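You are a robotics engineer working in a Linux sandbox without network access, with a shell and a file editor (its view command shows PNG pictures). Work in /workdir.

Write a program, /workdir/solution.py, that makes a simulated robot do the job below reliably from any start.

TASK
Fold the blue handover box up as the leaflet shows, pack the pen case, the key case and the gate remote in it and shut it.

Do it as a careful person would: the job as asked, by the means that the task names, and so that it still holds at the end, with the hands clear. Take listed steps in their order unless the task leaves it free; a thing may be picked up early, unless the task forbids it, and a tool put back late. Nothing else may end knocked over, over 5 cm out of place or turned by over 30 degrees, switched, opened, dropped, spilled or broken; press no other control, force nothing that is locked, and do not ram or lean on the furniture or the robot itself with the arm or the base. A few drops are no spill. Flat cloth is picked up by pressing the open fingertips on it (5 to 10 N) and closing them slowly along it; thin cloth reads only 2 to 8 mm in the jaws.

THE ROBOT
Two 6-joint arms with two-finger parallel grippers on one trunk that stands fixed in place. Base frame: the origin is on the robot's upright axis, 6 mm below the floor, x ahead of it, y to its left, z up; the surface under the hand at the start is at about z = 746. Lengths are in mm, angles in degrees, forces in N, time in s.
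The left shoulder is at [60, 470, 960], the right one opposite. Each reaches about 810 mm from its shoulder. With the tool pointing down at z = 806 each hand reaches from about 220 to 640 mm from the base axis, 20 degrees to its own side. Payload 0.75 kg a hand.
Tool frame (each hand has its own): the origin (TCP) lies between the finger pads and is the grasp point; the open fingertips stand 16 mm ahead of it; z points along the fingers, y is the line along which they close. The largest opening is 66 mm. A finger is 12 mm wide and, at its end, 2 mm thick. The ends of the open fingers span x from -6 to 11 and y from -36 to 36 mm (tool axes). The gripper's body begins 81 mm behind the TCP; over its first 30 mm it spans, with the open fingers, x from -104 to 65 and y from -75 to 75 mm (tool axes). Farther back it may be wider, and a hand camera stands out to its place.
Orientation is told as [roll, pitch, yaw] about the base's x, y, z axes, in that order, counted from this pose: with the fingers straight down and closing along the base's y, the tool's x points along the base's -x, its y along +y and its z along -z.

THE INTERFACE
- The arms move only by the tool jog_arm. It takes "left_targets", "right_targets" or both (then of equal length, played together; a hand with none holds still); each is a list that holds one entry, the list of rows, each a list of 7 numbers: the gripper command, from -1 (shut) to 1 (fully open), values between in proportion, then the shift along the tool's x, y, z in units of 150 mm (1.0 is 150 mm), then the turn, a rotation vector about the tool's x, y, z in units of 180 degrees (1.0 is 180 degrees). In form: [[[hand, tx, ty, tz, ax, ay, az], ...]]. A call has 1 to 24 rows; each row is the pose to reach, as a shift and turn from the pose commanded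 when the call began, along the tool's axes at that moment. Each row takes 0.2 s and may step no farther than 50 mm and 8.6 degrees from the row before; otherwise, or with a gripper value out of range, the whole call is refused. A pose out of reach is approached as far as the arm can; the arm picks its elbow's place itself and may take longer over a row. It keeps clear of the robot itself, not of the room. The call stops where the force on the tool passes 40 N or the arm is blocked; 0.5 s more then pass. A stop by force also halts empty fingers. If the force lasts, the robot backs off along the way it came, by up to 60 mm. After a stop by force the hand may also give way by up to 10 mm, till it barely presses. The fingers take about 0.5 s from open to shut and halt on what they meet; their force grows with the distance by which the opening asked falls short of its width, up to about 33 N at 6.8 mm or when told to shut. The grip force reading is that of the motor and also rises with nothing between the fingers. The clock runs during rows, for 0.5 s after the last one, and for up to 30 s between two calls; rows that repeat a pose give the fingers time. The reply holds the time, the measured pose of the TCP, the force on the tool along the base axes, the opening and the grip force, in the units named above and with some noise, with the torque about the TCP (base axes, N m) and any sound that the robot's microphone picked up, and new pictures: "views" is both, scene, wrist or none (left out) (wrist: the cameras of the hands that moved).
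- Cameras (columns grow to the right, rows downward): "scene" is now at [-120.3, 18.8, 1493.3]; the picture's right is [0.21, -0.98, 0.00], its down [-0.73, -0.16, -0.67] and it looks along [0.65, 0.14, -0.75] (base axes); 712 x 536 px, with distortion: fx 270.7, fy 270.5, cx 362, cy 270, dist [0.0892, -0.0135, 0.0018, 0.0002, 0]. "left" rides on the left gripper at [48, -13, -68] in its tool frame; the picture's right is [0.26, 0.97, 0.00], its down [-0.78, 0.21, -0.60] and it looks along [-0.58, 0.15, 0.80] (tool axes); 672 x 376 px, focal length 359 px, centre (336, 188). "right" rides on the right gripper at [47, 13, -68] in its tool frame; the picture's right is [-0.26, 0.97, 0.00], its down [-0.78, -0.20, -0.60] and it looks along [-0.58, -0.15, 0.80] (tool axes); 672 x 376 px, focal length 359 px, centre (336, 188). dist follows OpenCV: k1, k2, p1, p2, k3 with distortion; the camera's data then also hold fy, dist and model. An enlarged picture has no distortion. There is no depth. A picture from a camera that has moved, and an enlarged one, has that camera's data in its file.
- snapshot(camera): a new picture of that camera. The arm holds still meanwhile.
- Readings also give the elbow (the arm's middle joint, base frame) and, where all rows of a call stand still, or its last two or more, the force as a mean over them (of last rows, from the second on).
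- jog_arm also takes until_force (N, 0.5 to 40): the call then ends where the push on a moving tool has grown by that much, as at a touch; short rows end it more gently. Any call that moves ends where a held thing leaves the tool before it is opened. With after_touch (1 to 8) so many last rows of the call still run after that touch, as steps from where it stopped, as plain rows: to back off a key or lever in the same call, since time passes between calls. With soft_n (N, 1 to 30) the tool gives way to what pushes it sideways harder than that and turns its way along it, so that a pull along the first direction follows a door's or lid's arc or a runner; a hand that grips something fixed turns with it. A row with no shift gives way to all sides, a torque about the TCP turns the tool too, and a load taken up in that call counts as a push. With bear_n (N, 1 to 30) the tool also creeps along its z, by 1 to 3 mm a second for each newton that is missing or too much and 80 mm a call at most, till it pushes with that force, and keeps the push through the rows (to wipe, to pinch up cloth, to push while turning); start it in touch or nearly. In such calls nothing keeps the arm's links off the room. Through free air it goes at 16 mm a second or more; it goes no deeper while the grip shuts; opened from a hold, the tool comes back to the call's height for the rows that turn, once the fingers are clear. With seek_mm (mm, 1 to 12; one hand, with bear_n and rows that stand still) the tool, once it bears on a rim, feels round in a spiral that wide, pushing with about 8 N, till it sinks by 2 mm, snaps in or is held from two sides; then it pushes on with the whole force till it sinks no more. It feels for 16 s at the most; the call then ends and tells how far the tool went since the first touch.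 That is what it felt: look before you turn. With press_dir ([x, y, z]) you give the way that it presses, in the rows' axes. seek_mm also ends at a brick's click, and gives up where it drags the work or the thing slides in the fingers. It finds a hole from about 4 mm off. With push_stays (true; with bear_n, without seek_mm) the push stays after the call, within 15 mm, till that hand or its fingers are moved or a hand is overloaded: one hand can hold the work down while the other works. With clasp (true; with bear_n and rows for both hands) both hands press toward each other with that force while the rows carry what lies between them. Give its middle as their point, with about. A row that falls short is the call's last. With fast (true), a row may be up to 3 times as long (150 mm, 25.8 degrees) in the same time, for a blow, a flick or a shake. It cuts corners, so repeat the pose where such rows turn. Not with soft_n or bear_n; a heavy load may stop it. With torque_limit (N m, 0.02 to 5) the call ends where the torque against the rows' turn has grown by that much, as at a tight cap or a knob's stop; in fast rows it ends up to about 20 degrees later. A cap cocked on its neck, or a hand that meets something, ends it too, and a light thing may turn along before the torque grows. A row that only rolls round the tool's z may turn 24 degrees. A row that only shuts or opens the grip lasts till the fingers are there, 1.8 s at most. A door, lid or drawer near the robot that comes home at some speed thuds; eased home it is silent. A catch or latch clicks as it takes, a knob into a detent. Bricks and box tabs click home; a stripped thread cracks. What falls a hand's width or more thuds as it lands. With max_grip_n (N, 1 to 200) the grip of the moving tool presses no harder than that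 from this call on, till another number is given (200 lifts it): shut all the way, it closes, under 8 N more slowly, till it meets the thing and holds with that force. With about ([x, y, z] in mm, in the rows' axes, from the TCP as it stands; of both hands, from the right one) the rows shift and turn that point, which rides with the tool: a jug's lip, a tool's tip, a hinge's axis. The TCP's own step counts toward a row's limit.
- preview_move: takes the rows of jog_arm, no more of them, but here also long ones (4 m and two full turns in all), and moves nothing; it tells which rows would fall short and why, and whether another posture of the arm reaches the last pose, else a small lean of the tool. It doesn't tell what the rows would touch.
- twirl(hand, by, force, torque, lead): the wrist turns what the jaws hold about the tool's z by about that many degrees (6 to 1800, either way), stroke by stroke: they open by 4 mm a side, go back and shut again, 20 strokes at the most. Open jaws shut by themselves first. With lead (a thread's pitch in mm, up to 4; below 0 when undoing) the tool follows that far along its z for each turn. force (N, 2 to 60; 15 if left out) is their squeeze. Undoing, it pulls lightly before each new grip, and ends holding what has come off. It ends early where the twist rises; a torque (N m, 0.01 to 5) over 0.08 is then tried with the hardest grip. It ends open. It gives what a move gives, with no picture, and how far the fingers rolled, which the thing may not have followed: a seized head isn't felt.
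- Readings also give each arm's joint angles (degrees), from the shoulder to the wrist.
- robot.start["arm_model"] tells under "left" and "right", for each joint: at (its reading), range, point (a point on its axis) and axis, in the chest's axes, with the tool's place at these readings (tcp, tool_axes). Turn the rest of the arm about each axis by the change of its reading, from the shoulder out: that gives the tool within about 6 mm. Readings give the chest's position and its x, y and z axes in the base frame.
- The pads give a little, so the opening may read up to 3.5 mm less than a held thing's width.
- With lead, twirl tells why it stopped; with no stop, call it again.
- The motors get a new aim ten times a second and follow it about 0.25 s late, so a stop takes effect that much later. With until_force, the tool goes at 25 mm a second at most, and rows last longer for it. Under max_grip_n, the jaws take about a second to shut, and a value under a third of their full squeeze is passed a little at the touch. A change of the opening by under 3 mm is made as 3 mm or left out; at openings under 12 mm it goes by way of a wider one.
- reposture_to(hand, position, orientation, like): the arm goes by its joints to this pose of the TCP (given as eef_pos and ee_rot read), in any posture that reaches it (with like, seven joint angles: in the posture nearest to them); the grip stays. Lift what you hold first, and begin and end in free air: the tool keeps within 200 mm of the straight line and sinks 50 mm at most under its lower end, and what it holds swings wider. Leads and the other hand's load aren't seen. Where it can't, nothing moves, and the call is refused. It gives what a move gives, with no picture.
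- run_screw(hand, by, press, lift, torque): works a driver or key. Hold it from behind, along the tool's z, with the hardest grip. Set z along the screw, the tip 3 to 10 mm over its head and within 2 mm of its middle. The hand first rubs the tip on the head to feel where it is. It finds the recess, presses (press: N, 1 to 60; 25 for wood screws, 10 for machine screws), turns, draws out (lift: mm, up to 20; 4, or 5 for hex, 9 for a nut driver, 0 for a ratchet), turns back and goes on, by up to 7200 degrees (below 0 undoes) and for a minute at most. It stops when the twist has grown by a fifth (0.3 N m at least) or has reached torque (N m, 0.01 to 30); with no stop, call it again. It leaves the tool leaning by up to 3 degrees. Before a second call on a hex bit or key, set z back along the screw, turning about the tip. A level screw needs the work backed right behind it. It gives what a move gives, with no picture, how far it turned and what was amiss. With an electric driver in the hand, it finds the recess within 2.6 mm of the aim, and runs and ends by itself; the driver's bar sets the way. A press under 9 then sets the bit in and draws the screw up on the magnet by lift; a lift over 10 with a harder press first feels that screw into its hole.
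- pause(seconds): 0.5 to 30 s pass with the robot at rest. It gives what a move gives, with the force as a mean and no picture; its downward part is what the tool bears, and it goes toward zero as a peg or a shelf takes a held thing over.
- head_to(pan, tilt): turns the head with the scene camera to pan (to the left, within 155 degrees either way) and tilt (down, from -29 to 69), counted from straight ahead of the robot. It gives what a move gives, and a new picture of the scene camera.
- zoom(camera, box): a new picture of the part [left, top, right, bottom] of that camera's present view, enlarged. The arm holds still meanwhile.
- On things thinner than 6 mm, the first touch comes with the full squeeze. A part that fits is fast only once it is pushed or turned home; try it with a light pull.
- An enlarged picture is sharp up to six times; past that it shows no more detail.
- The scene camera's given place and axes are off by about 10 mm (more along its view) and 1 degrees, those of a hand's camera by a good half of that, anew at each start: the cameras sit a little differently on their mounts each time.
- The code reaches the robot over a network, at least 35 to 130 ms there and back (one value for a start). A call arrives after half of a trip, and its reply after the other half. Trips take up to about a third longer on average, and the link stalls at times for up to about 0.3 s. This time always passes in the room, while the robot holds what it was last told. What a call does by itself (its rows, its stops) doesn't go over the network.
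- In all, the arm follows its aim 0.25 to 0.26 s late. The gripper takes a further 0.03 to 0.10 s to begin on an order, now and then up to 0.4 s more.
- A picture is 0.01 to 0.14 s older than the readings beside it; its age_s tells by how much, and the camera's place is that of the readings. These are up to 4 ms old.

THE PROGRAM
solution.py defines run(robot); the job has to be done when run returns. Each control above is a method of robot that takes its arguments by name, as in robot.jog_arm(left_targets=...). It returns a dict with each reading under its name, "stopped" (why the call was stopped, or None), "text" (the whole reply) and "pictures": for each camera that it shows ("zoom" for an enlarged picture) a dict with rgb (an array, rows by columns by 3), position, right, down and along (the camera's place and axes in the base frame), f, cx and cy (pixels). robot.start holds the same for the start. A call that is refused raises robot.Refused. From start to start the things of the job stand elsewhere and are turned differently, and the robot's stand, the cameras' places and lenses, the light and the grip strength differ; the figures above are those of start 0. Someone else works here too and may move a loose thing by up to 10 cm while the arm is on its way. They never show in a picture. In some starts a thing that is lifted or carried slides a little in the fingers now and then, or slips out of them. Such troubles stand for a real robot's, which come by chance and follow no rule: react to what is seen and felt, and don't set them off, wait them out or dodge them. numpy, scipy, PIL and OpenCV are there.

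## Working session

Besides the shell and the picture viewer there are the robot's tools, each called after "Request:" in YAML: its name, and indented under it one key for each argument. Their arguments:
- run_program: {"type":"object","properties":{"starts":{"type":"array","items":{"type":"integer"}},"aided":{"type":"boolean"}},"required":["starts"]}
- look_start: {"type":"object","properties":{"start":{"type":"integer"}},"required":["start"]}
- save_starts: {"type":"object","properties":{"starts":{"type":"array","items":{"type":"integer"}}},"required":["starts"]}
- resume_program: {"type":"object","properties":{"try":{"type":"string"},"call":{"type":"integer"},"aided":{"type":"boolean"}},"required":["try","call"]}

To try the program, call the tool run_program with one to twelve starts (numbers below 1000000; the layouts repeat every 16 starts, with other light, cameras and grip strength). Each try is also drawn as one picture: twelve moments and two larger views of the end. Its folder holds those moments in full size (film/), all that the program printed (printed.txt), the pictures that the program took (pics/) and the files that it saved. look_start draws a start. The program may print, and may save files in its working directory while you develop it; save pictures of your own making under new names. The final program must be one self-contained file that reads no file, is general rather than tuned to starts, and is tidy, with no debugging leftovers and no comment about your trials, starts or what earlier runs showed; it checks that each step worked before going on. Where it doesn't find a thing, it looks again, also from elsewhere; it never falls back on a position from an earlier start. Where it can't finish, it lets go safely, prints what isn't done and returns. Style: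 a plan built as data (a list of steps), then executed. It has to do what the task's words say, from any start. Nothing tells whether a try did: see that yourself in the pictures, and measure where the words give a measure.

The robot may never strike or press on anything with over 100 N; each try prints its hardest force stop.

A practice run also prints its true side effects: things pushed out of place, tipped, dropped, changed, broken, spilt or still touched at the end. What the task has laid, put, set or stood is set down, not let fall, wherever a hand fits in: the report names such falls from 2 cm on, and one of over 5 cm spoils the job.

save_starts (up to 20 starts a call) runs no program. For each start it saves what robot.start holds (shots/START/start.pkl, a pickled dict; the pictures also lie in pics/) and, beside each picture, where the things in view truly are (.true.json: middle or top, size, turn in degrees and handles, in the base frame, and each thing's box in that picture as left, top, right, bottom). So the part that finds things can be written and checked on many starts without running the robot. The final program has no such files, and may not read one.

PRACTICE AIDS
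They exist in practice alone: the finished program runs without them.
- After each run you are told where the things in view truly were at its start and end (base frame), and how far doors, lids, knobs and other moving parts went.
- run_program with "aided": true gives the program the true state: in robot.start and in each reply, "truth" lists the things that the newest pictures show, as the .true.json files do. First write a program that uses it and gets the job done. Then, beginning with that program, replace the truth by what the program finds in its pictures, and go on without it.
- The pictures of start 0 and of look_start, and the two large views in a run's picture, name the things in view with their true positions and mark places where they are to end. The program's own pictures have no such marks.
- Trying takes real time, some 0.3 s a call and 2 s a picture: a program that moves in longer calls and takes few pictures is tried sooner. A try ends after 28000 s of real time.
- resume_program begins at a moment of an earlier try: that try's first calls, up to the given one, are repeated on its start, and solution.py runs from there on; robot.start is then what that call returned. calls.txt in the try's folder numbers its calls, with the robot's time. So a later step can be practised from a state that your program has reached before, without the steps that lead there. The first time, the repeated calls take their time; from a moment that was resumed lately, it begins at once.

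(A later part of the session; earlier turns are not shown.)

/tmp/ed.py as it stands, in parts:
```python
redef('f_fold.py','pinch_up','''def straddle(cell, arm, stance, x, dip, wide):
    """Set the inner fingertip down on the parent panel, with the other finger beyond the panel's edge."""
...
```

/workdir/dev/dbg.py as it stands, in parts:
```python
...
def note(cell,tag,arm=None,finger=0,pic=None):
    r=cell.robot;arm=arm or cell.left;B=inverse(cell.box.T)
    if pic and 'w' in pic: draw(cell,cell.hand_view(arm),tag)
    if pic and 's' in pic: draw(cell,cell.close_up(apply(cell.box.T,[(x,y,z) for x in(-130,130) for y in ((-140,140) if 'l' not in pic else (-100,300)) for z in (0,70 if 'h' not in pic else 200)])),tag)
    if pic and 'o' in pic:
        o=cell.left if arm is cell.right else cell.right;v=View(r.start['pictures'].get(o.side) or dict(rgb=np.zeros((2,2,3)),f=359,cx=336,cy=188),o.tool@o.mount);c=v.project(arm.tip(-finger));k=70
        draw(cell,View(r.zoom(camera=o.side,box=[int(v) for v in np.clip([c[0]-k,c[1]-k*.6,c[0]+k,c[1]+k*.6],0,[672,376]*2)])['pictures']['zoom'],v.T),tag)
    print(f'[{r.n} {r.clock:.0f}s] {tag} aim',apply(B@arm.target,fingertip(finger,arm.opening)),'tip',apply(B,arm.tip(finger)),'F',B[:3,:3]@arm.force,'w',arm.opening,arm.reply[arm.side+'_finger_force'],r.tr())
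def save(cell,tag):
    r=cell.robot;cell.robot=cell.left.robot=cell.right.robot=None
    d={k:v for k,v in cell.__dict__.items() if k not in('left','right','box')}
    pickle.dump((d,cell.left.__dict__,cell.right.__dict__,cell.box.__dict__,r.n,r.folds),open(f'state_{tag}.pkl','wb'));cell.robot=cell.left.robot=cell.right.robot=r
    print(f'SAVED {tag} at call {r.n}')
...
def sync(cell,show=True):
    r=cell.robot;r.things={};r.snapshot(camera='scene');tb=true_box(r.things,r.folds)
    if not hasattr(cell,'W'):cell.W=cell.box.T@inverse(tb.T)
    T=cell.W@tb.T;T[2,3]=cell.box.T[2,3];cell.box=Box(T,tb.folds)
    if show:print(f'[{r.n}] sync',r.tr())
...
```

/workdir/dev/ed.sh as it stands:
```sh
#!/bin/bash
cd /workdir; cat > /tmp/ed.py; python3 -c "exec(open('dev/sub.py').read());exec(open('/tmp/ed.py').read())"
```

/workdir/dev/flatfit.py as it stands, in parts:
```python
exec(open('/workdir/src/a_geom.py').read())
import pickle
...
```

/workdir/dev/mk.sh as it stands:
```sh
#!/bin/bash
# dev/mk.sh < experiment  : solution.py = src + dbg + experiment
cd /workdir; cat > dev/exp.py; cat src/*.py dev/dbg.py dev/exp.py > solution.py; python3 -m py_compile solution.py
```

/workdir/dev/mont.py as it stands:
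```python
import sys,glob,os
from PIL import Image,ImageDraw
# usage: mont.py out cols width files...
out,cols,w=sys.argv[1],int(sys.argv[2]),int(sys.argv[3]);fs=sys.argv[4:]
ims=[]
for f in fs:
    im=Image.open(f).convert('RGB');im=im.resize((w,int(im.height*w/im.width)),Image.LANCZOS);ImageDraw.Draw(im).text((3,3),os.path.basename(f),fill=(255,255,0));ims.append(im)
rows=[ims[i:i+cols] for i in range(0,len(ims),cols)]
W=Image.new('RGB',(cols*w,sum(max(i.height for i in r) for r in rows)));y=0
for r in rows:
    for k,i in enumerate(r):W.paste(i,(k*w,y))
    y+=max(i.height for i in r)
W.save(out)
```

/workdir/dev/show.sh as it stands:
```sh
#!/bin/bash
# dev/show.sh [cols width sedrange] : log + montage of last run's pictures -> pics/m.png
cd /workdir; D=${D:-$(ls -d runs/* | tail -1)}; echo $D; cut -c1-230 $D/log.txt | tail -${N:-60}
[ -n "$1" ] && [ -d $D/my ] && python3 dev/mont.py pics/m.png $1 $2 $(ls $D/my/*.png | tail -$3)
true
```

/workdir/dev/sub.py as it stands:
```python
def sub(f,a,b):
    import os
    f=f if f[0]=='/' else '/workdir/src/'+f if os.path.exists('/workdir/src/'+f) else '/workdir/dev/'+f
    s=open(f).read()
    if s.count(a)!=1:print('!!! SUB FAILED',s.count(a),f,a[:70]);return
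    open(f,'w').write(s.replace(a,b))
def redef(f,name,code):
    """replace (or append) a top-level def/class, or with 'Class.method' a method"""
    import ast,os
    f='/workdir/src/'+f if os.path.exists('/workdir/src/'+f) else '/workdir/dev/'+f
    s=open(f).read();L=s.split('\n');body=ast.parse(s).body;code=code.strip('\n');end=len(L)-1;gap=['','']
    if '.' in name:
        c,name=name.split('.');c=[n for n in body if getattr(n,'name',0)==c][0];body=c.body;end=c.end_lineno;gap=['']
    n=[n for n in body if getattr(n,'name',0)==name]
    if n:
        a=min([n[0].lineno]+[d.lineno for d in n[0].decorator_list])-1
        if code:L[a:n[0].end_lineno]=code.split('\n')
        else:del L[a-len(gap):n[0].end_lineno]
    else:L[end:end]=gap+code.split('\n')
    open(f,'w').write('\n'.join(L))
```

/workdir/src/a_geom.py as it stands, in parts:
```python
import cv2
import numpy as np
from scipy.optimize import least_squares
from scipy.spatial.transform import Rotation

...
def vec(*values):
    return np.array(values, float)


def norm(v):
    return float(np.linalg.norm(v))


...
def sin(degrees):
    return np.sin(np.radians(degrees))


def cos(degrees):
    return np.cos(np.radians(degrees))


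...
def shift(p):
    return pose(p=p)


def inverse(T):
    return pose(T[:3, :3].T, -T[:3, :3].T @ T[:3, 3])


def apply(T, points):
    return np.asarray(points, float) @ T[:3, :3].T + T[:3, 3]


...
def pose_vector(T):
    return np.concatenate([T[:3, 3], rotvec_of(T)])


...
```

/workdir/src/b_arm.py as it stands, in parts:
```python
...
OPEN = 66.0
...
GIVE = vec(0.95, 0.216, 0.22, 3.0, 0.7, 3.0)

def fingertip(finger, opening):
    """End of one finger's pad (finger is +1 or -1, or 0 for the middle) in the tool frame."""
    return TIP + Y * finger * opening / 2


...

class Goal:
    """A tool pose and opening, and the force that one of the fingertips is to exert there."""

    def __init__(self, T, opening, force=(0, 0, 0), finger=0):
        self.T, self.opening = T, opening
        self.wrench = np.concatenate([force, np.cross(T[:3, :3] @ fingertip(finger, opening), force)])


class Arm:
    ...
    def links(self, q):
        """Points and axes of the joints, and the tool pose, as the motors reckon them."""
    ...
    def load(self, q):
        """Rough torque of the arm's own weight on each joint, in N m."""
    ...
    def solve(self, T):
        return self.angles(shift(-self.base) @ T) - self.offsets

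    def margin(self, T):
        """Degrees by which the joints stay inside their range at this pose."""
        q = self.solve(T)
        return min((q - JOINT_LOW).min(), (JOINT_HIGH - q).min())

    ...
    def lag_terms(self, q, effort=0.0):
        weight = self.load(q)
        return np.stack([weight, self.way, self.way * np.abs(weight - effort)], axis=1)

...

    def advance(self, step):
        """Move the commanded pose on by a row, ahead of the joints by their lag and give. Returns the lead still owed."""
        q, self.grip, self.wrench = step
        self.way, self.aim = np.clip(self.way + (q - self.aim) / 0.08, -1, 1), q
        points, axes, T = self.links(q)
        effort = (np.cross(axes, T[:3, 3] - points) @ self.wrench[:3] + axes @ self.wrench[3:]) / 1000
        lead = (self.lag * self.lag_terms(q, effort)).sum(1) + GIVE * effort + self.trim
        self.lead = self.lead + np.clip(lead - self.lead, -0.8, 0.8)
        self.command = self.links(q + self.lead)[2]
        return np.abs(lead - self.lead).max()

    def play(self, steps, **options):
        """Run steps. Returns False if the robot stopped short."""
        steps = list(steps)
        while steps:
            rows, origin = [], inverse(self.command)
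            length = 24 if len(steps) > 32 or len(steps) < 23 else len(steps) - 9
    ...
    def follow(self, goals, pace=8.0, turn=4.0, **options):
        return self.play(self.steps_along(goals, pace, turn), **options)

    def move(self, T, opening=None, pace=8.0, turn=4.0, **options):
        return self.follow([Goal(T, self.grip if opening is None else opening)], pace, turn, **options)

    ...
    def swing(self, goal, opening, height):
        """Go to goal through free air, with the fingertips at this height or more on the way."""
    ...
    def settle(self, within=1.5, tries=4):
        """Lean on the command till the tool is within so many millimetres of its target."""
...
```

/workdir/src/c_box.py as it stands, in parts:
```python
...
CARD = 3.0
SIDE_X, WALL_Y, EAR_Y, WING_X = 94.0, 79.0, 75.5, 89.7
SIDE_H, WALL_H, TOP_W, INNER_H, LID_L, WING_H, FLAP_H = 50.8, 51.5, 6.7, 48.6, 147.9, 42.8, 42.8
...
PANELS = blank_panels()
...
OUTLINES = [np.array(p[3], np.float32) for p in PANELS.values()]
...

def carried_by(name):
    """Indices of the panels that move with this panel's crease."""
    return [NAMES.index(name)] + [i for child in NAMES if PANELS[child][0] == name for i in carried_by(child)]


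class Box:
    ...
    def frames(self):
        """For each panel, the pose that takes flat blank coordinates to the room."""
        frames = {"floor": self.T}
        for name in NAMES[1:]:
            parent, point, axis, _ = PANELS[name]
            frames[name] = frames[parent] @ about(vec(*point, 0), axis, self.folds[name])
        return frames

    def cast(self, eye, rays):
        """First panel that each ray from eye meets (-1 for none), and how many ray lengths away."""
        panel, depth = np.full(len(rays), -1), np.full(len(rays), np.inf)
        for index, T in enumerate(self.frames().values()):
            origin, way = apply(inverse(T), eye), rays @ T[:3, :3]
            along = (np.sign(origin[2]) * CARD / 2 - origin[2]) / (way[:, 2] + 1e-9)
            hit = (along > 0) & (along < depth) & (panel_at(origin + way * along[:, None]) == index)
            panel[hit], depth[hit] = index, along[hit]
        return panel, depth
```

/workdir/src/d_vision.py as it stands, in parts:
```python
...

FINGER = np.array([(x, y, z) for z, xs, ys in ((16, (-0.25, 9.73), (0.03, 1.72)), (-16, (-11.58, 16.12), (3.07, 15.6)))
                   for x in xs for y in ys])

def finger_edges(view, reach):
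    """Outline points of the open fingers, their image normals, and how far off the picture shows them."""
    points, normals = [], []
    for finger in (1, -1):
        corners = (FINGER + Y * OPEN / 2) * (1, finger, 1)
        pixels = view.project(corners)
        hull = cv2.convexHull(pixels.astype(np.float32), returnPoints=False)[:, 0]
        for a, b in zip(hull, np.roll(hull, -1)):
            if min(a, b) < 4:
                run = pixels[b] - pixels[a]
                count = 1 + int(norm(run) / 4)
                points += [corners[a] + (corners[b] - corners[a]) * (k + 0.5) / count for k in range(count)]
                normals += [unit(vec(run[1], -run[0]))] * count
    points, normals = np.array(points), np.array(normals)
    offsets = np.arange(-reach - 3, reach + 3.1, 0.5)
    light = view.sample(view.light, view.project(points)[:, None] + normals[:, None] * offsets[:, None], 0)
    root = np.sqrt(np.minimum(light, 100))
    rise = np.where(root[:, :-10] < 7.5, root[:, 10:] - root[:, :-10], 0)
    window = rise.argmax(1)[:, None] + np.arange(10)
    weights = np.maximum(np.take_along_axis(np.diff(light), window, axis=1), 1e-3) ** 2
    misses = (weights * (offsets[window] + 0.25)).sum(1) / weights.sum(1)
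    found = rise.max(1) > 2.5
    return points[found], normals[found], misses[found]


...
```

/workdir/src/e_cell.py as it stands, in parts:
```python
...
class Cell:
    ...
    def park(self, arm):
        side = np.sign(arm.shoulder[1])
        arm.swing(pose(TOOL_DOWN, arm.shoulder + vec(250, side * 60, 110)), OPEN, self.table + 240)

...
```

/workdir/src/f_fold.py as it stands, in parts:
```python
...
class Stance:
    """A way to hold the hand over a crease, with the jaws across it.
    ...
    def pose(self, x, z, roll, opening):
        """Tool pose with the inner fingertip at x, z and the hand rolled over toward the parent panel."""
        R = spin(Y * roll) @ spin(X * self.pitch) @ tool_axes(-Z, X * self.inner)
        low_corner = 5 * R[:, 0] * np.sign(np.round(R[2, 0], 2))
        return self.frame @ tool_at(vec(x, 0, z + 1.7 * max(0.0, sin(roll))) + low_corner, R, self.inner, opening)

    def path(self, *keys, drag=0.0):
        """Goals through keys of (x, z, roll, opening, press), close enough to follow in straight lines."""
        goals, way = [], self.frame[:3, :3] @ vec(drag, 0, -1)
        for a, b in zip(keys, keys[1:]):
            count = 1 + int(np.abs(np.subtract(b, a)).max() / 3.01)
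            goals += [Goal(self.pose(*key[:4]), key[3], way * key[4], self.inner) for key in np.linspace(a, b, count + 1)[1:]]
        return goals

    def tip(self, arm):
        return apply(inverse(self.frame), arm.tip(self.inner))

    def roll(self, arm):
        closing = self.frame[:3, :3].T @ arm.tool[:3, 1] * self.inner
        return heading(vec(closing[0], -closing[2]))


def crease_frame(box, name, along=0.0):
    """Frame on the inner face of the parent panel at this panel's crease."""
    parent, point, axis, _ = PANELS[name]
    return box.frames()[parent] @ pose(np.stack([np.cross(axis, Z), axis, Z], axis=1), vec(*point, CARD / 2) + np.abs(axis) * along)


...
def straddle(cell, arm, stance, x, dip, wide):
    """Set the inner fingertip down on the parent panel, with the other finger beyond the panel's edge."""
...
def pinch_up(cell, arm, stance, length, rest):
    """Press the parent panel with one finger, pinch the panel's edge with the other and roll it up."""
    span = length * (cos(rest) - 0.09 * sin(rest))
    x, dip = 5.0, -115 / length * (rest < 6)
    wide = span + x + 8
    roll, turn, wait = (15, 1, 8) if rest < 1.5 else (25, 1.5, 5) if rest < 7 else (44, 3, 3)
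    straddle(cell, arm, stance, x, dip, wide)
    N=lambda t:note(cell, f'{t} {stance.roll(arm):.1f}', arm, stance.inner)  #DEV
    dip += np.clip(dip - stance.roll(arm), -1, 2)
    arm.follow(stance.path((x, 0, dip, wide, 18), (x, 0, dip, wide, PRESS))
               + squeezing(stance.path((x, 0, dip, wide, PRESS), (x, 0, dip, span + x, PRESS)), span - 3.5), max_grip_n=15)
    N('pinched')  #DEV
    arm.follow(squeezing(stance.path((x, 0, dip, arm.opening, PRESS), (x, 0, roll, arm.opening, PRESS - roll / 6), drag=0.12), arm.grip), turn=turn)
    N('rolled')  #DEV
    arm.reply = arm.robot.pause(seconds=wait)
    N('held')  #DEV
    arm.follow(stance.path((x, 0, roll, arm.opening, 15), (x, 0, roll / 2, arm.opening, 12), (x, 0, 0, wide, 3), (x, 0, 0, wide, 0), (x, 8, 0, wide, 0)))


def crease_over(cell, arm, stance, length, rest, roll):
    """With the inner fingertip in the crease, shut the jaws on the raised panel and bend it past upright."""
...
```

```bash
cd /workdir && bash dev/show.sh 3 520 3 | sed 's/aim \[[^]]*\]//'
```

```text
runs/040_start0
[65 147s] rolled 23.7  tip [86.5  0.6  3. ] F [ 8.2 -1.8 20.3] w 48.8 5.6 box[417, 278, 748],-4,t0 R=29.9
[66 152s] held 23.8  tip [86.4  0.7  3. ] F [ 7.2 -1.  21.5] w 48.8 4.5 box[417, 278, 748],-4,t0 R=29.9
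[68] sync box[418, 277, 748],-4,t0 R=11.1
[70 160s] pressed 0.1  tip [87.5 -0.7  2.4] F [ 0.3 -0.6 22.6] w 63.4 1.3 box[418, 277, 748],-4,t0 R=11.1
[71 162s] pinched 0.7  tip [87.7 -0.7  2.4] F [ 6.5 -3.1 22.2] w 57.8 12.7 box[419, 277, 748],-4,t0 R=12.4
[72 166s] rolled 42.6  tip [86.9 -0.1  3.7] F [ 0.4  1.5 22.8] w 46.9 5.9 box[410, 277, 748],-3,t0 R=52.2 F=0.5
[73 170s] held 42.6  tip [86.9 -0.1  3.7] F [ 0.1  2.4 23.4] w 46.9 6.3 box[410, 277, 748],-3,t0 R=52.2 F=0.5
[75] sync box[413, 276, 748],-3,t0 R=22.0 F=0.4
[78 180s] pressed 0.4  tip [88.3 -0.2  2.5] F [-3.9  0.3 17.9] w 57.4 0.4 box[414, 276, 748],-3,t0 R=22.0 F=0.4
[79 182s] pinched 0.5  tip [89.4 -0.2  2.4] F [ 5.9 -1.4 19.6] w 50.8 8.9 box[413, 276, 748],-3,t0 R=24.6 F=0.4
[80 185s] rolled 42.3  tip [83.9  1.   3.1] F [ 5.2 -0.6 20.5] w 42.6 5.2 box[403, 276, 748],-1,t0 R=68.2
[81 189s] held 42.3  tip [83.9  1.2  3.1] F [ 4.  -0.9 23. ] w 42.6 5.0 box[403, 276, 748],-1,t0 R=68.3
[83] sync box[404, 276, 748],-1,t0 R=28.3 F=0.3
[86 199s] pressed 0.5  tip [88.8  0.2  2.3] F [ 0.1  0.3 21.3] w 56.1 1.2 box[405, 276, 748],-1,t0 R=28.3 F=0.3
[87 201s] pinched -0.3  tip [88.9  0.   2.3] F [ 1.9 -0.9 24.5] w 41.9 4.4 box[405, 276, 748],-1,t0 R=42.3 F=0.3
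[88 205s] rolled 42.4  tip [83.5  1.2  3.1] F [ 3.3  0.8 24.9] w 37.6 0.0 box[401, 276, 748],-1,t0 R=88.4 F=0.3
[89 209s] held 42.4  tip [83.5  1.1  3.1] F [ 2.4  1.  25.6] w 37.3 0.1 box[401, 276, 748],-1,t0 R=88.3 F=0.3
[91] sync box[398, 276, 748],-1,t0 R=48.7 F=0.3
[97 221s] pressed -0.3  tip [88.9  1.1  2.5] F [-4.7  1.3 22.2] w 49.5 1.7 box[398, 276, 748],-1,t0 R=48.7 F=0.3
[98 225s] shut  tip [94.5  0.9  2.6] F [ 8.1 -2.9 14.3] w 2.0 32.9 box[398, 275, 748],-1,t0 R=89.3
[100 238s] over 48.4  tip [90.9  2.1  2.8] F [-1.5  1.7 16.6] w 2.0 32.7 box[398, 275, 748],0,t0 L=0.5 R=135.6 RF=-2.4 RB=-2.4
[104] sync box[396, 275, 748],-1,t0 L=0.5 R=80.1 RF=-1.2 RB=-1.2
[105 247s] done  tip [101.2   1.   70.3] F [ 0.  -0.4 -4. ] w 28.4 0.1 box[396, 275, 748],-1,t0 L=0.5 R=80.1 RF=-1.2 RB=-1.2
[106] sync box[396, 275, 748],-1,t0 L=0.5 R=80.1 RF=-1.2 RB=-1.2
[108 254s] pressed -2.3  tip [-89.6   0.7   2. ] F [-0.   0.9 24.1] w 63.4 0.0 box[396, 275, 748],-1,t0 L=0.5 R=80.1 RF=-1.2 LB=0.5 RB~-1.2
[109 256s] pinched -2.0  tip [-91.6   1.3   2.1] F [-4.6  3.8 33. ] w 53.5 12.7 box[395, 275, 748],-1,t0 L=0.7 R=80.1 RF=-1.2 LB=0.5 RB~-1.2
[110 260s] rolled 14.5  tip [-91.4   0.8   2.4] F [-10.6   1.1  29.2] w 52.5 14.5 box[395, 274, 748],-1,t0 L=18.1 R=80.1 RF=-1.2 LB=0.5 RB=-1.2
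[111 269s] held 14.5  tip [-91.    0.8   2.2] F [-8.9  2.  29. ] w 52.5 14.2 box[396, 274, 748],-1,t0 L=18.0 R=80.1 RF=-1.2 LB=0.5 RB=-1.2
  TXT 112 stopped in row 2 (left hand): the force on the tool passed its limit at 54 N (the readings are from after the stop); the commanded pose is now the measured one
[113] sync box[396, 274, 748],-1,t0 L=5.2 R=80.0 RF=-1.2 LB=0.5 RB~-1.2
[119 278s] pressed -1.8  tip [-89.6   1.4   2. ] F [-3.3  4.  36. ] w 63.7 0.0 box[398, 274, 748],-1,t0 L=5.2 R=80.0 RF=-1.2 LB=0.5 RB~-1.2
  TXT 120 stopped in row 7 (left hand): the force on the tool passed its limit at 59 N (the readings are from after the stop); the commanded pose is now the measured one
[120 281s] pinched -1.8  tip [-90.3   0.9   2.2] F [-1.3  0.5  6. ] w 55.1 0.1 box[398, 274, 748],-1,t0 L=5.3 R=79.9 RF=-1.2 LB=0.5 RB~-1.2
[121 286s] rolled 23.8  tip [-90.5  -0.2   3. ] F [-8.8  0.2 18.9] w 48.2 5.0 box[399, 273, 748],-1,t0 L=30.7 R=79.9 RF=-1.2 LB=0.5 RB=-1.2
[122 291s] held 24.0  tip [-90.    0.    2.9] F [-8.2  1.  17.5] w 48.2 5.5 box[400, 273, 748],-2,t0 L=30.8 R=79.9 RF=-1.2 LB=0.5 RB=-1.2
[124] sync box[405, 273, 748],-1,t0 L=14.2 R=79.9 RF=-1.2 LB=0.5 RB~-1.2
[128 300s] pressed 0.0  tip [-89.4   0.9   2.1] F [-0.3  0.4 23.8] w 59.7 0.0 box[405, 273, 748],-1,t0 L=14.2 R=79.9 RF=-1.2 LB=0.5 RB~-1.2
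[129 302s] pinched 0.3  tip [-91.2   1.2   2.1] F [-5.8  3.3 33.7] w 53.1 12.8 box[403, 273, 748],-1,t0 L=14.4 R=79.9 RF=-1.2 LB=0.5 RB~-1.2
[130 306s] rolled 43.1  tip [-93.7  -0.2   3.6] F [-11.3  -0.5  22.3] w 46.9 10.0 box[404, 273, 748],-1,t0 L=57.4 R=79.8 RF=-1.1 LB=0.5 RB=-1.2
[131 310s] held 43.1  tip [-93.6  -0.2   3.6] F [-8.2 -1.8 20.9] w 46.9 10.2 box[405, 273, 748],-1,t0 L=57.5 R=79.8 RF=-1.1 LB=0.5 RB=-1.2
[133] sync box[409, 273, 748],-1,t0 L=22.9 R=79.7 RF=-1.1 LB=0.5 RB~-1.2
[136 319s] pressed -0.2  tip [-86.1  -1.3   2.2] F [ 0.7 -1.6 21.6] w 58.4 0.1 box[409, 273, 748],0,t0 L=22.9 R=79.7 RF=-1.1 LB=0.5 RB~-1.2
[137 321s] pinched 0.4  tip [-87.9  -0.8   2.1] F [-4.1  2.7 31.7] w 52.1 12.4 box[407, 273, 748],-1,t0 L=23.3 R=79.7 RF=-1.1 LB=0.5 RB=-1.2
[138 325s] rolled 42.8  tip [-92.6  -1.4   3.7] F [-9.9 -3.3 19.3] w 42.9 8.3 box[409, 274, 748],-1,t0 L=67.7 R=79.7 RF=-1.1 LB=0.5 RB=-1.2
[139 328s] held 42.9  tip [-92.4  -1.2   3.8] F [-10.2  -0.8  18.7] w 42.6 8.0 box[409, 274, 748],-1,t0 L=67.8 R=79.7 RF=-1.1 LB=0.5 RB=-1.2
[141] sync box[415, 274, 748],0,t0 L=29.1 R=79.6 RF=-1.1 LB=0.5 RB~-1.2
[143 338s] pressed -0.2  tip [-86.   -1.5   2.3] F [-1.7  0.4 20.1] w 55.8 0.1 box[416, 274, 748],0,t0 L=29.1 R=79.6 RF=-1.1 LB=0.5 RB~-1.2
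[144 340s] pinched 0.3  tip [-88.8  -0.9   2.2] F [-0.4  1.3 27.4] w 42.9 4.5 box[413, 274, 748],0,t0 L=41.5 R=79.6 RF=-1.1 LB=0.5 RB=-1.2
[145 343s] rolled 42.1  tip [-88.4  -1.4   3.5] F [-6.4 -2.8 18.5] w 36.6 0.0 box[413, 274, 748],0,t0 L=88.9 R=79.6 RF=-1.1 LB=0.5 RB=-1.2
[146 347s] held 42.2  tip [-88.3  -1.3   3.5] F [-6.4 -1.9 18.5] w 36.6 0.1 box[413, 275, 748],0,t0 L=88.9 R=79.6 RF=-1.1 LB=0.5 RB=-1.2
[148] sync box[420, 274, 748],0,t0 L=49.1 R=79.5 RF=-1.1 LB=0.5 RB~-1.2
[151 357s] pressed -0.2  tip [-87.3  -0.5   2.2] F [-0.4 -0.3 20.6] w 47.9 0.1 box[420, 274, 748],0,t0 L=49.1 R=79.5 RF=-1.1 LB=0.5 RB=-1.2
  TXT 152 stopped in row 17 (left hand): the force on the tool passed its limit at 40 N (the readings are from after the stop); the commanded pose is now the measured one
[152 361s] shut  tip [-94.3   0.2   2.3] F [-0.8  1.5  6.9] w 2.0 32.8 box[418, 274, 748],0,t0 L=89.1 R=79.4 RF=-1.1 LB=0.5 RB=-1.2
[154 374s] over 45.3  tip [-79.7   0.    4.7] F [ 0.3 -0.2  7.9] w 2.6 32.9 box[431, 275, 749],0,t0 L=127.7 R=79.0 RF=-1.0 LB=0.5 RB=-1.1
[158] sync box[428, 274, 748],1,t0 L=74.4 R=78.9 RF=-1.0 LB=0.5 RB=-1.1
[159 383s] done  tip [-103.6    0.    77. ] F [ 0.6  0.1 -3.4] w 28.4 0.0 box[428, 274, 748],1,t0 L=74.4 R=78.9 RF=-1.0 LB=0.5 RB=-1.1
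[162] sync box[428, 274, 748],1,t0 L=74.4 R~78.9 RF~-1.0 LB=0.5 RB=-1.1 RW=0.4
[163 389s] sides  tip [-114.9  270.9  301.3] F [3.2 0.2 1.1] w 66.0 0.1 box[428, 274, 748],1,t0 L=74.4 R~78.9 RF~-1.0 LB=0.5 RB=-1.1 RW=0.4
SAVED sides at call 163
```

```bash
cd /workdir
bash dev/ed.sh <<'E'
redef('b_arm.py','Arm.advance','''    def advance(self, step):
        """Move the commanded pose on by a row, ahead of the joints by their lag and give. Returns the lead still owed."""
        q, self.grip, self.wrench = step
        self.way, self.aim = np.clip(self.way + (q - self.aim) / 0.08, -1, 1), q
        points, axes, T = self.links(q)
        levers = np.hstack([np.cross(axes, T[:3, 3] - points), axes]) / 1000
        effort = levers @ self.wrench
        lags = self.lag * self.lag_terms(q, effort)
        friction = lags[:, 1:].sum(1)
        felt = np.linalg.lstsq(levers, friction / GIVE, rcond=0.01)[0][:3]
        share = max([0.0] + [s for s in np.linspace(0, 1, 11) if norm(self.wrench[:3] + s * felt) < FORCE_CEILING])
        lead = lags[:, 0] + share * friction + GIVE * effort + self.trim
        self.lead = self.lead + (lead - self.lead) / max(1.0, np.abs(lead - self.lead).max() / 0.8)
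        self.command = self.links(q + self.lead)[2]
        return np.abs(lead - self.lead).max()
''')
sub('b_arm.py','\n\ndef fingertip','''# The robot stops at a force reading of 40 N, which includes the joints' friction.
FORCE_CEILING = 32.0


def fingertip''')
sub('f_fold.py','''    arm.follow(stance.path((x, 0, roll, arm.opening, 15), (x, 0, roll / 2, arm.opening, 12), (x, 0, 0, wide, 3), (x, 0, 0, wide, 0), (x, 8, 0, wide, 0)))''',
'''    arm.follow(stance.path((x, 0, roll, arm.opening, 20), (x, 0, roll, arm.opening, 8), (x, 0, roll - 9, wide, 2), (x, 3, 0, wide, 0), (x, 8, 0, wide, 0)))''')
sub('f_fold.py','else (44, 3, 3)','else (46, 3, 6)')
open('/workdir/src/f_fold.py','a').write('''

def roomiest(arm, choices, poses_of):
    """The choice whose poses leave the joints most room, and then lie nearest."""
    def merit(choice):
        poses = poses_of(choice)
        return min(20, *(arm.margin(T) for T in poses)) - 0.01 * np.abs(arm.solve(poses[0]) - arm.aim).sum()

    return max(choices, key=merit)


def sweep_ear(cell, arm, name):
    """Stand one finger on the floor, and close and turn the jaws so that the other one brings the ear to it."""
    rest = cell.box.folds[name]
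    end = min(rest + 93, 140)
    start, radius = max(rest + 8, end - 72), 43 + (end - 93) * 0.15
    hinge = vec(name[1] * SIDE_X, PANELS[name][1][1], CARD / 2)
    along, inward = -Y * np.sign(hinge[1]), -X * name[1]
    anchor = hinge + radius * (inward * sin(end) - along * cos(end))

    def stance(angle, finger):
        closing = along * sin(angle) + inward * cos(angle)
        return Stance(cell.box.T @ pose(np.stack([closing, np.cross(Z, closing), Z], axis=1), anchor), inner=finger)

    finger = roomiest(arm, (1, -1), lambda finger: [stance(angle, finger).pose(0, 0, 4, 30) for angle in (start, end)])
    first = stance(start, finger)
    straddle(cell, arm, first, 0, 4, OPEN)
    anchor = apply(inverse(cell.box.T), first.frame[:3, 3])
    sweep = [(stance(start + (end - start) * share, finger), OPEN - 63 * share) for share in np.linspace(0, 1, 19)]
    arm.follow([Goal(s.pose(0, 0, 4, wide), wide, -Z * 18, finger) for s, wide in sweep], max_grip_n=200)
    arm.reply = arm.robot.pause(seconds=8)
    note(cell, 'swept', arm, finger)  #DEV
    arm.follow([Goal(s.pose(0, 0, 4, wide), wide, -Z * 8, finger) for s, wide in sweep[::-1][:15]], turn=6)
    arm.move(shift(Z * 65) @ arm.target, pace=12)
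''')
E
bash dev/mk.sh <<'E'
@experiment
def run(robot):
  cell=load(robot,'040_start0/state_sides.pkl');a,b=cell.left,cell.right;arm=a
  for name in (('front ear',1),('back ear',1),('back ear',-1),('front ear',-1)):
    for k in range(4):
      sync(cell)
      if cell.box.folds[name]>72:break
      sweep_ear(cell,arm,name)
    note(cell,'done',arm,0,'s')
  cell.park(arm);sync(cell);note(cell,'ears',arm,0,'sl')
  save(cell,'ears')
E
```

```text
(no output)
```

Request:
resume_program:
  try: "040_start0"
  call: 163
  aided: true

```text
start 0: the program ran to its end; ended at 542 s after 53 calls; force stops 4, the hardest at 59 N; side effects: keybox left back ear is still touched; picture: runs/041_start0/film.png
truly, at the start (base frame, mm): blue handover box middle [463.0, 194.0, 748.0], turned -6.0 degrees; pen case middle [538.0, -149.0, 761.0], turned -81.0 degrees; blue handover box inside top [464.0, 196.0, 749.0], turned -6.0 degrees; key case middle [408.0, -139.0, 761.0], turned -78.0 degrees; gate remote middle [477.0, -176.0, 760.0], turned -90.0 degrees; blue handover box left front ear middle [333.0, 103.0, 748.0], turned to -0.0 degrees (shut 90.0, open 0.0); blue handover box left side middle [344.0, 207.0, 748.0], turned to 0.0 degrees (shut 90.0, open 0.0); handover goods tray middle [475.0, -156.0, 751.0], turned -83.0 degrees; blue handover box front wall middle [452.0, 90.0, 748.0], turned to -0.0 degrees (shut 90.0, open 0.0); blue handover box wall top middle [449.0, 61.0, 748.0], turned to -0.0 degrees (shut 90.0, open 0.0); blue handover box left back ear middle [356.0, 311.0, 748.0], turned to 0.0 degrees (shut 90.0, open 0.0); blue handover box inner wall middle [446.0, 33.0, 748.0], turned to -0.0 degrees (shut 90.0, open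 0.0); blue handover box back wall middle [475.0, 298.0, 748.0], turned to -0.0 degrees (shut 90.0, open 0.0); blue handover box right front ear middle [571.0, 77.0, 748.0], turned to -0.0 degrees (shut 90.0, open 0.0); blue handover box right side middle [582.0, 181.0, 748.0], turned to 0.0 degrees (shut 90.0, open 0.0); blue handover box left lid wing middle [377.0, 412.0, 748.0], turned to 0.0 degrees (shut 90.0, open 0.0)
truly, at the end (base frame, mm): blue handover box middle [448.0, 274.0, 748.0], turned -4.0 degrees; blue handover box inside top [448.0, 276.0, 750.0], turned -4.0 degrees; gate remote middle [477.0, -176.0, 760.0], turned -90.0 degrees; blue handover box left back ear middle [378.0, 380.0, 773.0], turned to 31.0 degrees (shut 90.0, open 0.0); blue handover box left side middle [356.0, 281.0, 774.0], turned to 94.0 degrees (shut 90.0, open 0.0); blue handover box back wall middle [456.0, 378.0, 748.0], turned to -0.2 degrees (shut 90.0, open 0.0); blue handover box right back ear middle [525.0, 347.0, 778.0], turned to 82.9 degrees (shut 90.0, open 0.0); blue handover box lid middle [464.0, 478.0, 748.0], turned to 0.2 degrees (shut 90.0, open 0.0); blue handover box left lid wing middle [355.0, 489.0, 748.0], turned to 0.2 degrees (shut 90.0, open 0.0); blue handover box right side middle [546.0, 266.0, 773.0], turned to 79.6 degrees (shut 90.0, open 0.0); blue handover box left front ear middle [348.0, 177.0, 773.0], turned to 0.2 degrees (shut 90.0, open 0.0); blue handover box front wall middle [440.0, 170.0, 748.0], turned to 0.2 degrees (shut 90.0, open 0.0); blue handover box right front ear middle [512.0, 188.0, 778.0], turned to 79.5 degrees (shut 90.0, open 0.0); blue handover box wall top middle [437.0, 141.0, 748.0], turned to -0.0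 degrees (shut 90.0, open 0.0); blue handover box right lid wing middle [573.0, 472.0, 748.0], turned to 0.4 degrees (shut 90.0, open 0.0); blue handover box lid flap middle [471.0, 572.0, 748.0], turned to 0.0 degrees (shut 90.0, open 0.0)
truly, parts that move: blue handover box left front ear turns from 90 (shut) to 0 (open) degrees: -0 at the start, -0 to 0.2 on the way, 0.2 at the end; blue handover box left side turns from 90 (shut) to 0 (open) degrees: 0 at the start, 0 to 127.7 on the way, 94 at the end; blue handover box front wall turns from 90 (shut) to 0 (open) degrees: -0 at the start, -0 to 0.5 on the way, 0.2 at the end; blue handover box wall top turns from 90 (shut) to 0 (open) degrees: -0 at the start, -0 to -0 on the way, -0 at the end; blue handover box left back ear turns from 90 (shut) to 0 (open) degrees: 0 at the start, -1 to 85 on the way, 31 at the end; blue handover box inner wall turns from 90 (shut) to 0 (open) degrees: -0 at the start, -0 to -0 on the way, -0 at the end; blue handover box back wall turns from 90 (shut) to 0 (open) degrees: -0 at the start, -0.6 to 0.1 on the way, -0.2 at the end; blue handover box right front ear turns from 90 (shut) to 0 (open) degrees: -0 at the start, -2.4 to 135.4 on the way, 79.5 at the end
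```

```bash
cd /workdir && bash dev/show.sh 2 640 2 | sed 's/aim \[[^]]*\]//'
```

```text
runs/041_start0
[164] sync box[428, 274, 748],1,t0 L=74.4 R~78.9 RF~-1.0 LB=0.5 RB=-1.1 RW=0.4
[171 403s] pressed 4.2  tip [ 51.3 -73.4   2.4] F [-2.6  0.5 17. ] w 65.7 0.0 box[428, 274, 748],1,t0 L=74.4 R=78.9 RF=-0.6 LB=0.5 RB=-1.1 RW=0.4
[173 416s] swept  tip [ 48.9 -74.9   2.7] F [ 2.9 -3.2 14. ] w 3.0 2.1 box[429, 278, 748],-2,t0 L=74.2 R=87.6 RF=86.9 LB=0.5 RB=-1.1 RW~0.4
[176] sync box[429, 281, 748],0,t0 L=74.1 R=80.1 RF=49.8 LB=0.5 RB=-1.1 RW=0.4
[180 433s] pressed 4.2  tip [ 63.4 -38.2   2.3] F [ 1.2  0.1 22.1] w 64.4 0.4 box[429, 281, 748],0,t0 L=74.1 R=80.1 RF=49.8 LB=0.5 RB=-1.1 RW=0.4
[182 446s] swept  tip [ 60.7 -40.7   2.5] F [-4.6  0.1 19. ] w 3.3 2.8 box[429, 279, 748],0,t0 L=74.1 R=80.1 RF=135.4 LB=0.5 RB=-1.1 RW=0.4
[185] sync box[430, 283, 748],0,t0 L=74.1 R=79.3 RF=79.9 LB=0.5 RB=-1.1 RW=0.4
[186 451s] done  tip [ 64.  -65.   64.4] F [ 1.   0.  -3.1] w 52.1 0.0 box[430, 283, 748],0,t0 L=74.1 R=79.3 RF=79.9 LB=0.5 RB=-1.1 RW=0.4
[187] sync box[430, 283, 748],0,t0 L=74.1 R=79.3 RF=79.9 LB=0.5 RB=-1.1 RW=0.4
[191 462s] pressed 4.3  tip [54.2 74.4  2.4] F [-1.6 -0.3 19.1] w 65.7 0.0 box[430, 283, 748],0,t0 L=74.1 R=79.3 RF=79.9 LB=0.5 RB=-1.1 RW=0.4
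[193 475s] swept  tip [51.7 74.   2.4] F [-2.9  0.8 19.1] w 3.3 1.7 box[432, 285, 748],0,t0 L=74.0 R=88.2 RF=79.8 LB=0.5 RB=92.8 RW=0.4
[196] sync box[429, 282, 748],0,t0 L=74.0 R=80.2 RF=79.8 LB=0.5 RB=53.6 RW=0.4
[199 488s] pressed 4.3  tip [62.1 36.6  2.3] F [-0.7  0.1 23.2] w 66.0 0.1 box[429, 282, 748],0,t0 L=74.0 R=80.2 RF=79.8 LB=0.5 RB=53.6 RW=0.4
[201 502s] swept  tip [61.2 36.1  2.5] F [-5.   1.6 20.5] w 3.0 0.1 box[428, 285, 748],0,t0 L=74.0 R=80.1 RF=79.7 LB=0.5 RB=140.2 RW=0.4
[204] sync box[429, 283, 748],0,t0 L=73.9 R=79.6 RF=79.6 LB=0.5 RB=83.1 RW=0.4
[205 507s] done  tip [64.6 61.1 65.5] F [ 0.3  0.1 -3. ] w 51.8 0.1 box[429, 283, 748],0,t0 L=73.9 R=79.6 RF=79.6 LB=0.5 RB=83.1 RW=0.4
[206] sync box[429, 283, 748],0,t0 L=73.9 R=79.6 RF=79.6 LB=0.5 RB=83.1 RW=0.4
[209 517s] pressed 4.0  tip [-52.4  72.5   2. ] F [-2.8  2.1 26.5] w 64.0 0.0 box[448, 277, 748],-3,t0 L=59.3 R=79.6 RF~79.6 LB=-1.0 RB=83.0 RW=0.4
[211 530s] swept  tip [-51.5  76.5   2.3] F [-5.4  3.1 21.2] w 3.3 2.5 box[445, 277, 748],-5,t0 L=88.5 R=79.6 RF=79.5 LB=84.3 RB=82.9 RW=0.4
[214] sync box[448, 274, 748],-4,t0 L=74.5 R=79.6 RF=79.5 LB=47.8 RB=82.9 RW~0.4
  TXT 215 stopped in row 15 (left hand): the force on the tool passed its limit at 52 N (the readings are from after the stop); the commanded pose is now the measured one
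Traceback (most recent call last):
  File "solution.py", line 929, in run
    try: f(robot)
         ~^^^^^^^
  File "solution.py", line 959, in run
    sweep_ear(cell,arm,name)
    ~~~~~~~~~^^^^^^^^^^^^^^^
  File "solution.py", line 849, in sweep_ear
    straddle(cell, arm, first, 0, 4, OPEN)
    ~~~~~~~~^^^^^^^^^^^^^^^^^^^^^^^^^^^^^^
  File "solution.py", line 787, in straddle
    arm.swing(above, wide, cell.table + 90)
    ~~~~~~~~~^^^^^^^^^^^^^^^^^^^^^^^^^^^^^^
  File "solution.py", line 332, in swing
    raise Trouble(f"the {self.side} arm did not get to its next pose")
<run_path>.Trouble: the left arm did not get to its next pose
```

```bash
cd /workdir
bash dev/ed.sh <<'E'
sub('a_geom.py','from scipy.spatial.transform','from scipy.spatial import ConvexHull\nfrom scipy.spatial.transform')
sub('b_arm.py','''class Goal:''','''def sections(*slices):
    """Corners of a solid that is given as slices of (z, x range, y range)."""
    return np.array([(x, y, z) for z, xs, ys in slices for x in xs for y in ys], float)


# A finger, with y counted from its pad; then the rail, the body and the cameras of a hand.
FINGER = sections((16, (-0.25, 9.73), (0.03, 1.72)), (-16, (-11.58, 16.12), (3.07, 15.6)),
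                  (-46, (-23, 23), (6, 23)), (-72, (-23, 23), (8.5, 26)))
BODY = [sections((-72, (-22, 22), (-75, 75)), (-100, (-22, 22), (-75, 75))),
        sections((-90, (-40, 40), (-40, 40)), (-230, (-40, 40), (-40, 40))),
        sections((-100, (-106, -30), (-23, 23)), (-145, (-106, -30), (-23, 23))),
        sections((-64, (35, 70), (-28, 28)), (-100, (20, 70), (-28, 28)))]
FINGER_PLANES, BODY_PLANES = ConvexHull(FINGER).equations, [ConvexHull(part).equations for part in BODY]


def clearance(points, T, opening):
    """How far the hand stays from these points."""
    local = apply(inverse(T), points)
    beside = np.column_stack([local[:, 0], np.abs(local[:, 1]) - opening / 2, local[:, 2]])
    return min((p @ planes[:, :3].T + planes[:, 3]).max(1).min(initial=99.0)
               for p, planes in [(beside, FINGER_PLANES)] + [(local, planes) for planes in BODY_PLANES])


class Goal:''')
s=open('/workdir/src/d_vision.py').read()
i=s.index('FINGER = np.array');j=s.index('def finger_edges')
open('/workdir/src/d_vision.py','w').write((s[:i]+s[j:]).replace('(FINGER + Y * OPEN / 2)','(FINGER[:8] + Y * OPEN / 2)'))
sub('c_box.py','''def carried_by(name):''','''def face_points(outline):
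    """Points all over a panel, its rim included."""
    rim = [np.linspace(a, b, 2 + int(norm(b - a) / 3)) for a, b in zip(outline, np.roll(outline, -1, axis=0))]
    grid = np.mgrid[-150:150:4, -190:324:4].reshape(2, -1).T.astype(float)
    inside = grid[[cv2.pointPolygonTest(outline, tuple(point), False) > 0 for point in grid]]
    return np.pad(np.vstack(rim + [inside]), ((0, 0), (0, 1)))


FACE_POINTS = [face_points(outline) for outline in OUTLINES]


def carried_by(name):''')
sub('c_box.py','''    def cast(self''','''    def raised_points(self):
        """Points all over the card that stands up from the table."""
        points = np.vstack([apply(T, face) for T, face in zip(self.frames().values(), FACE_POINTS)])
        return points[points[:, 2] > self.T[2, 3] + 2.5]

    def cast(self''')
redef('f_fold.py','straddle','''def straddle(cell, arm, stance, x, dip, wide, height=8):
    """Set the inner fingertip down on the parent panel, with the other finger beyond the panel's edge."""
    above = stance.pose(x, height, dip, wide)
    if norm(pose_vector(inverse(above) @ arm.target)) < 25:
        arm.move(above, wide)
    else:
        arm.swing(above, wide, cell.table + 90)
    arm.settle(1.5)
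    arm.follow(stance.path((x, height, dip, wide, 0), (x, 4, dip, wide, 0), (x, 2, dip, wide, 0), (x, 0, dip, wide, 0), (x, 0, dip, wide, 18)))
    stance.frame = stance.frame @ shift(Z * np.clip(stance.tip(arm)[2], -3, 3))
    note(cell, f'pressed {stance.roll(arm):.1f}', arm, stance.inner)  #DEV
''')
redef('f_fold.py','sweep_ear','''def sweep_ear(cell, arm, name):
    """Stand one finger on the floor, and close and turn the jaws so that the other one brings the ear to it."""
    rest, card = cell.box.folds[name], cell.box.raised_points()
    hinge = vec(name[1] * SIDE_X, PANELS[name][1][1], CARD / 2)
    along, inward = -Y * np.sign(hinge[1]), -X * name[1]

    def stance(angle, end, radius, finger):
        closing, anchor = along * sin(angle) + inward * cos(angle), hinge + radius * (inward * sin(end) - along * cos(end))
        return Stance(cell.box.T @ pose(np.stack([closing, np.cross(Z, closing), Z], axis=1), anchor), inner=finger)

    def merit(plan):
        start, end, radius, finger = plan
        poses = [stance(angle, *plan[1:]).pose(0, 0, 4, OPEN) for angle in (start, end)]
        from_hinge = radius * cos(end - rest) + OPEN * sin(start - rest)
        return (min(end, rest + 95) + 12 * min(7, clearance(card, poses[0], OPEN)) + 2 * min(15, *map(arm.margin, poses))
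                - 3 * max(0, abs(from_hinge - 30) - 12) + 0.3 * radius - 0.01 * np.abs(arm.solve(poses[0]) - arm.aim).sum())

    start, *plan = max(itertools.product(rest + np.arange(0, 30, 7), range(70, 141, 10), (40, 45, 50), (1, -1)), key=merit)
    first = stance(start, *plan)
    print('ear plan', start, plan, clearance(card, first.pose(0, 0, 4, OPEN), OPEN))  #DEV
    straddle(cell, arm, first, 0, 4, OPEN, height=62)
    hinge[2] = apply(inverse(cell.box.T), first.frame[:3, 3])[2]
    sweep = [(stance(angle, *plan).pose(0, 0, 4, wide), wide) for angle, wide in np.linspace((start, OPEN), (plan[0], 3), 19)]
    arm.follow([Goal(T, wide, -Z * 18, first.inner) for T, wide in sweep], max_grip_n=200)
    arm.reply = arm.robot.pause(seconds=8)
    note(cell, 'swept', arm, first.inner)  #DEV
    arm.follow([Goal(T, wide, -Z * 8, first.inner) for T, wide in sweep[::-1][:15]], turn=6)
    arm.move(shift(Z * 65) @ arm.target, pace=12)
''')
sub('a_geom.py','import cv2\n','import itertools\n\nimport cv2\n')
E
bash dev/mk.sh <<'E'
@experiment
def run(robot):
  cell=load(robot,'040_start0/state_sides.pkl');a,b=cell.left,cell.right;arm=a
  sync(cell);name=('side',-1)
  st=Stance(crease_frame(cell.box,name,0),0,1)
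  crease_over(cell,arm,st,SIDE_H,cell.box.folds[name],49)
  for name in (('back ear',-1),('front ear',-1),('front ear',1),('back ear',1)):
    for k in range(4):
      sync(cell)
      if cell.box.folds[name]>76:break
      t=time.time();sweep_ear(cell,arm,name)
    note(cell,'done',arm,0,'s')
  cell.park(arm);sync(cell);note(cell,'ears',arm,0,'sl')
  save(cell,'ears')
E
```

```text
(no output)
```

Request:
resume_program:
  try: "040_start0"
  call: 163
  aided: true

```text
start 0: the program ran to its end; ended at 737 s after 123 calls; force stops 1, the hardest at 64 N; side effects: none; picture: runs/042_start0/film.png
truly, at the start (base frame, mm): blue handover box middle [463.0, 194.0, 748.0], turned -6.0 degrees; pen case middle [538.0, -149.0, 761.0], turned -81.0 degrees; blue handover box inside top [464.0, 196.0, 749.0], turned -6.0 degrees; key case middle [408.0, -139.0, 761.0], turned -78.0 degrees; gate remote middle [477.0, -176.0, 760.0], turned -90.0 degrees; blue handover box left front ear middle [333.0, 103.0, 748.0], turned to -0.0 degrees (shut 90.0, open 0.0); blue handover box left side middle [344.0, 207.0, 748.0], turned to 0.0 degrees (shut 90.0, open 0.0); handover goods tray middle [475.0, -156.0, 751.0], turned -83.0 degrees; blue handover box front wall middle [452.0, 90.0, 748.0], turned to -0.0 degrees (shut 90.0, open 0.0); blue handover box wall top middle [449.0, 61.0, 748.0], turned to -0.0 degrees (shut 90.0, open 0.0); blue handover box left back ear middle [356.0, 311.0, 748.0], turned to 0.0 degrees (shut 90.0, open 0.0); blue handover box inner wall middle [446.0, 33.0, 748.0], turned to -0.0 degrees (shut 90.0, open 0.0); blue handover box back wall middle [475.0, 298.0, 748.0], turned to -0.0 degrees (shut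 90.0, open 0.0); blue handover box right front ear middle [571.0, 77.0, 748.0], turned to -0.0 degrees (shut 90.0, open 0.0); blue handover box right side middle [582.0, 181.0, 748.0], turned to 0.0 degrees (shut 90.0, open 0.0); blue handover box left lid wing middle [377.0, 412.0, 748.0], turned to 0.0 degrees (shut 90.0, open 0.0)
truly, at the end (base frame, mm): blue handover box middle [432.0, 268.0, 748.0], turned 1.0 degrees; blue handover box inside top [432.0, 270.0, 749.0], turned 1.0 degrees; gate remote middle [477.0, -176.0, 760.0], turned -90.0 degrees; blue handover box left lid wing middle [320.0, 474.0, 748.0], turned to 0.1 degrees (shut 90.0, open 0.0); blue handover box lid flap middle [427.0, 568.0, 748.0], turned to 0.0 degrees (shut 90.0, open 0.0); blue handover box lid middle [429.0, 473.0, 748.0], turned to 0.0 degrees (shut 90.0, open 0.0); blue handover box left back ear middle [359.0, 349.0, 778.0], turned to 77.1 degrees (shut 90.0, open 0.0); blue handover box back wall middle [430.0, 373.0, 748.0], turned to -0.0 degrees (shut 90.0, open 0.0); blue handover box right lid wing middle [538.0, 477.0, 748.0], turned to 0.4 degrees (shut 90.0, open 0.0); blue handover box right back ear middle [503.0, 349.0, 780.0], turned to 81.1 degrees (shut 90.0, open 0.0); blue handover box left side middle [333.0, 267.0, 773.0], turned to 78.7 degrees (shut 90.0, open 0.0)
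truly, parts that move: blue handover box left front ear turns from 90 (shut) to 0 (open) degrees: -0 at the start, -0.4 to 138 on the way, 80.7 at the end; blue handover box left side turns from 90 (shut) to 0 (open) degrees: 0 at the start, 0 to 134.2 on the way, 78.7 at the end; blue handover box front wall turns from 90 (shut) to 0 (open) degrees: -0 at the start, -0 to 0.2 on the way, 0 at the end; blue handover box wall top turns from 90 (shut) to 0 (open) degrees: -0 at the start, -0.1 to -0 on the way, 0 at the end; blue handover box left back ear turns from 90 (shut) to 0 (open) degrees: 0 at the start, -0.2 to 130.4 on the way, 77.1 at the end; blue handover box inner wall turns from 90 (shut) to 0 (open) degrees: -0 at the start, -0.1 to -0 on the way, -0 at the end; blue handover box back wall turns from 90 (shut) to 0 (open) degrees: -0 at the start, -0 to -0 on the way, -0 at the end; blue handover box right front ear turns from 90 (shut) to 0 (open) degrees: -0 at the start, -1 to 136.9 on the way, 80.5 at the end
```

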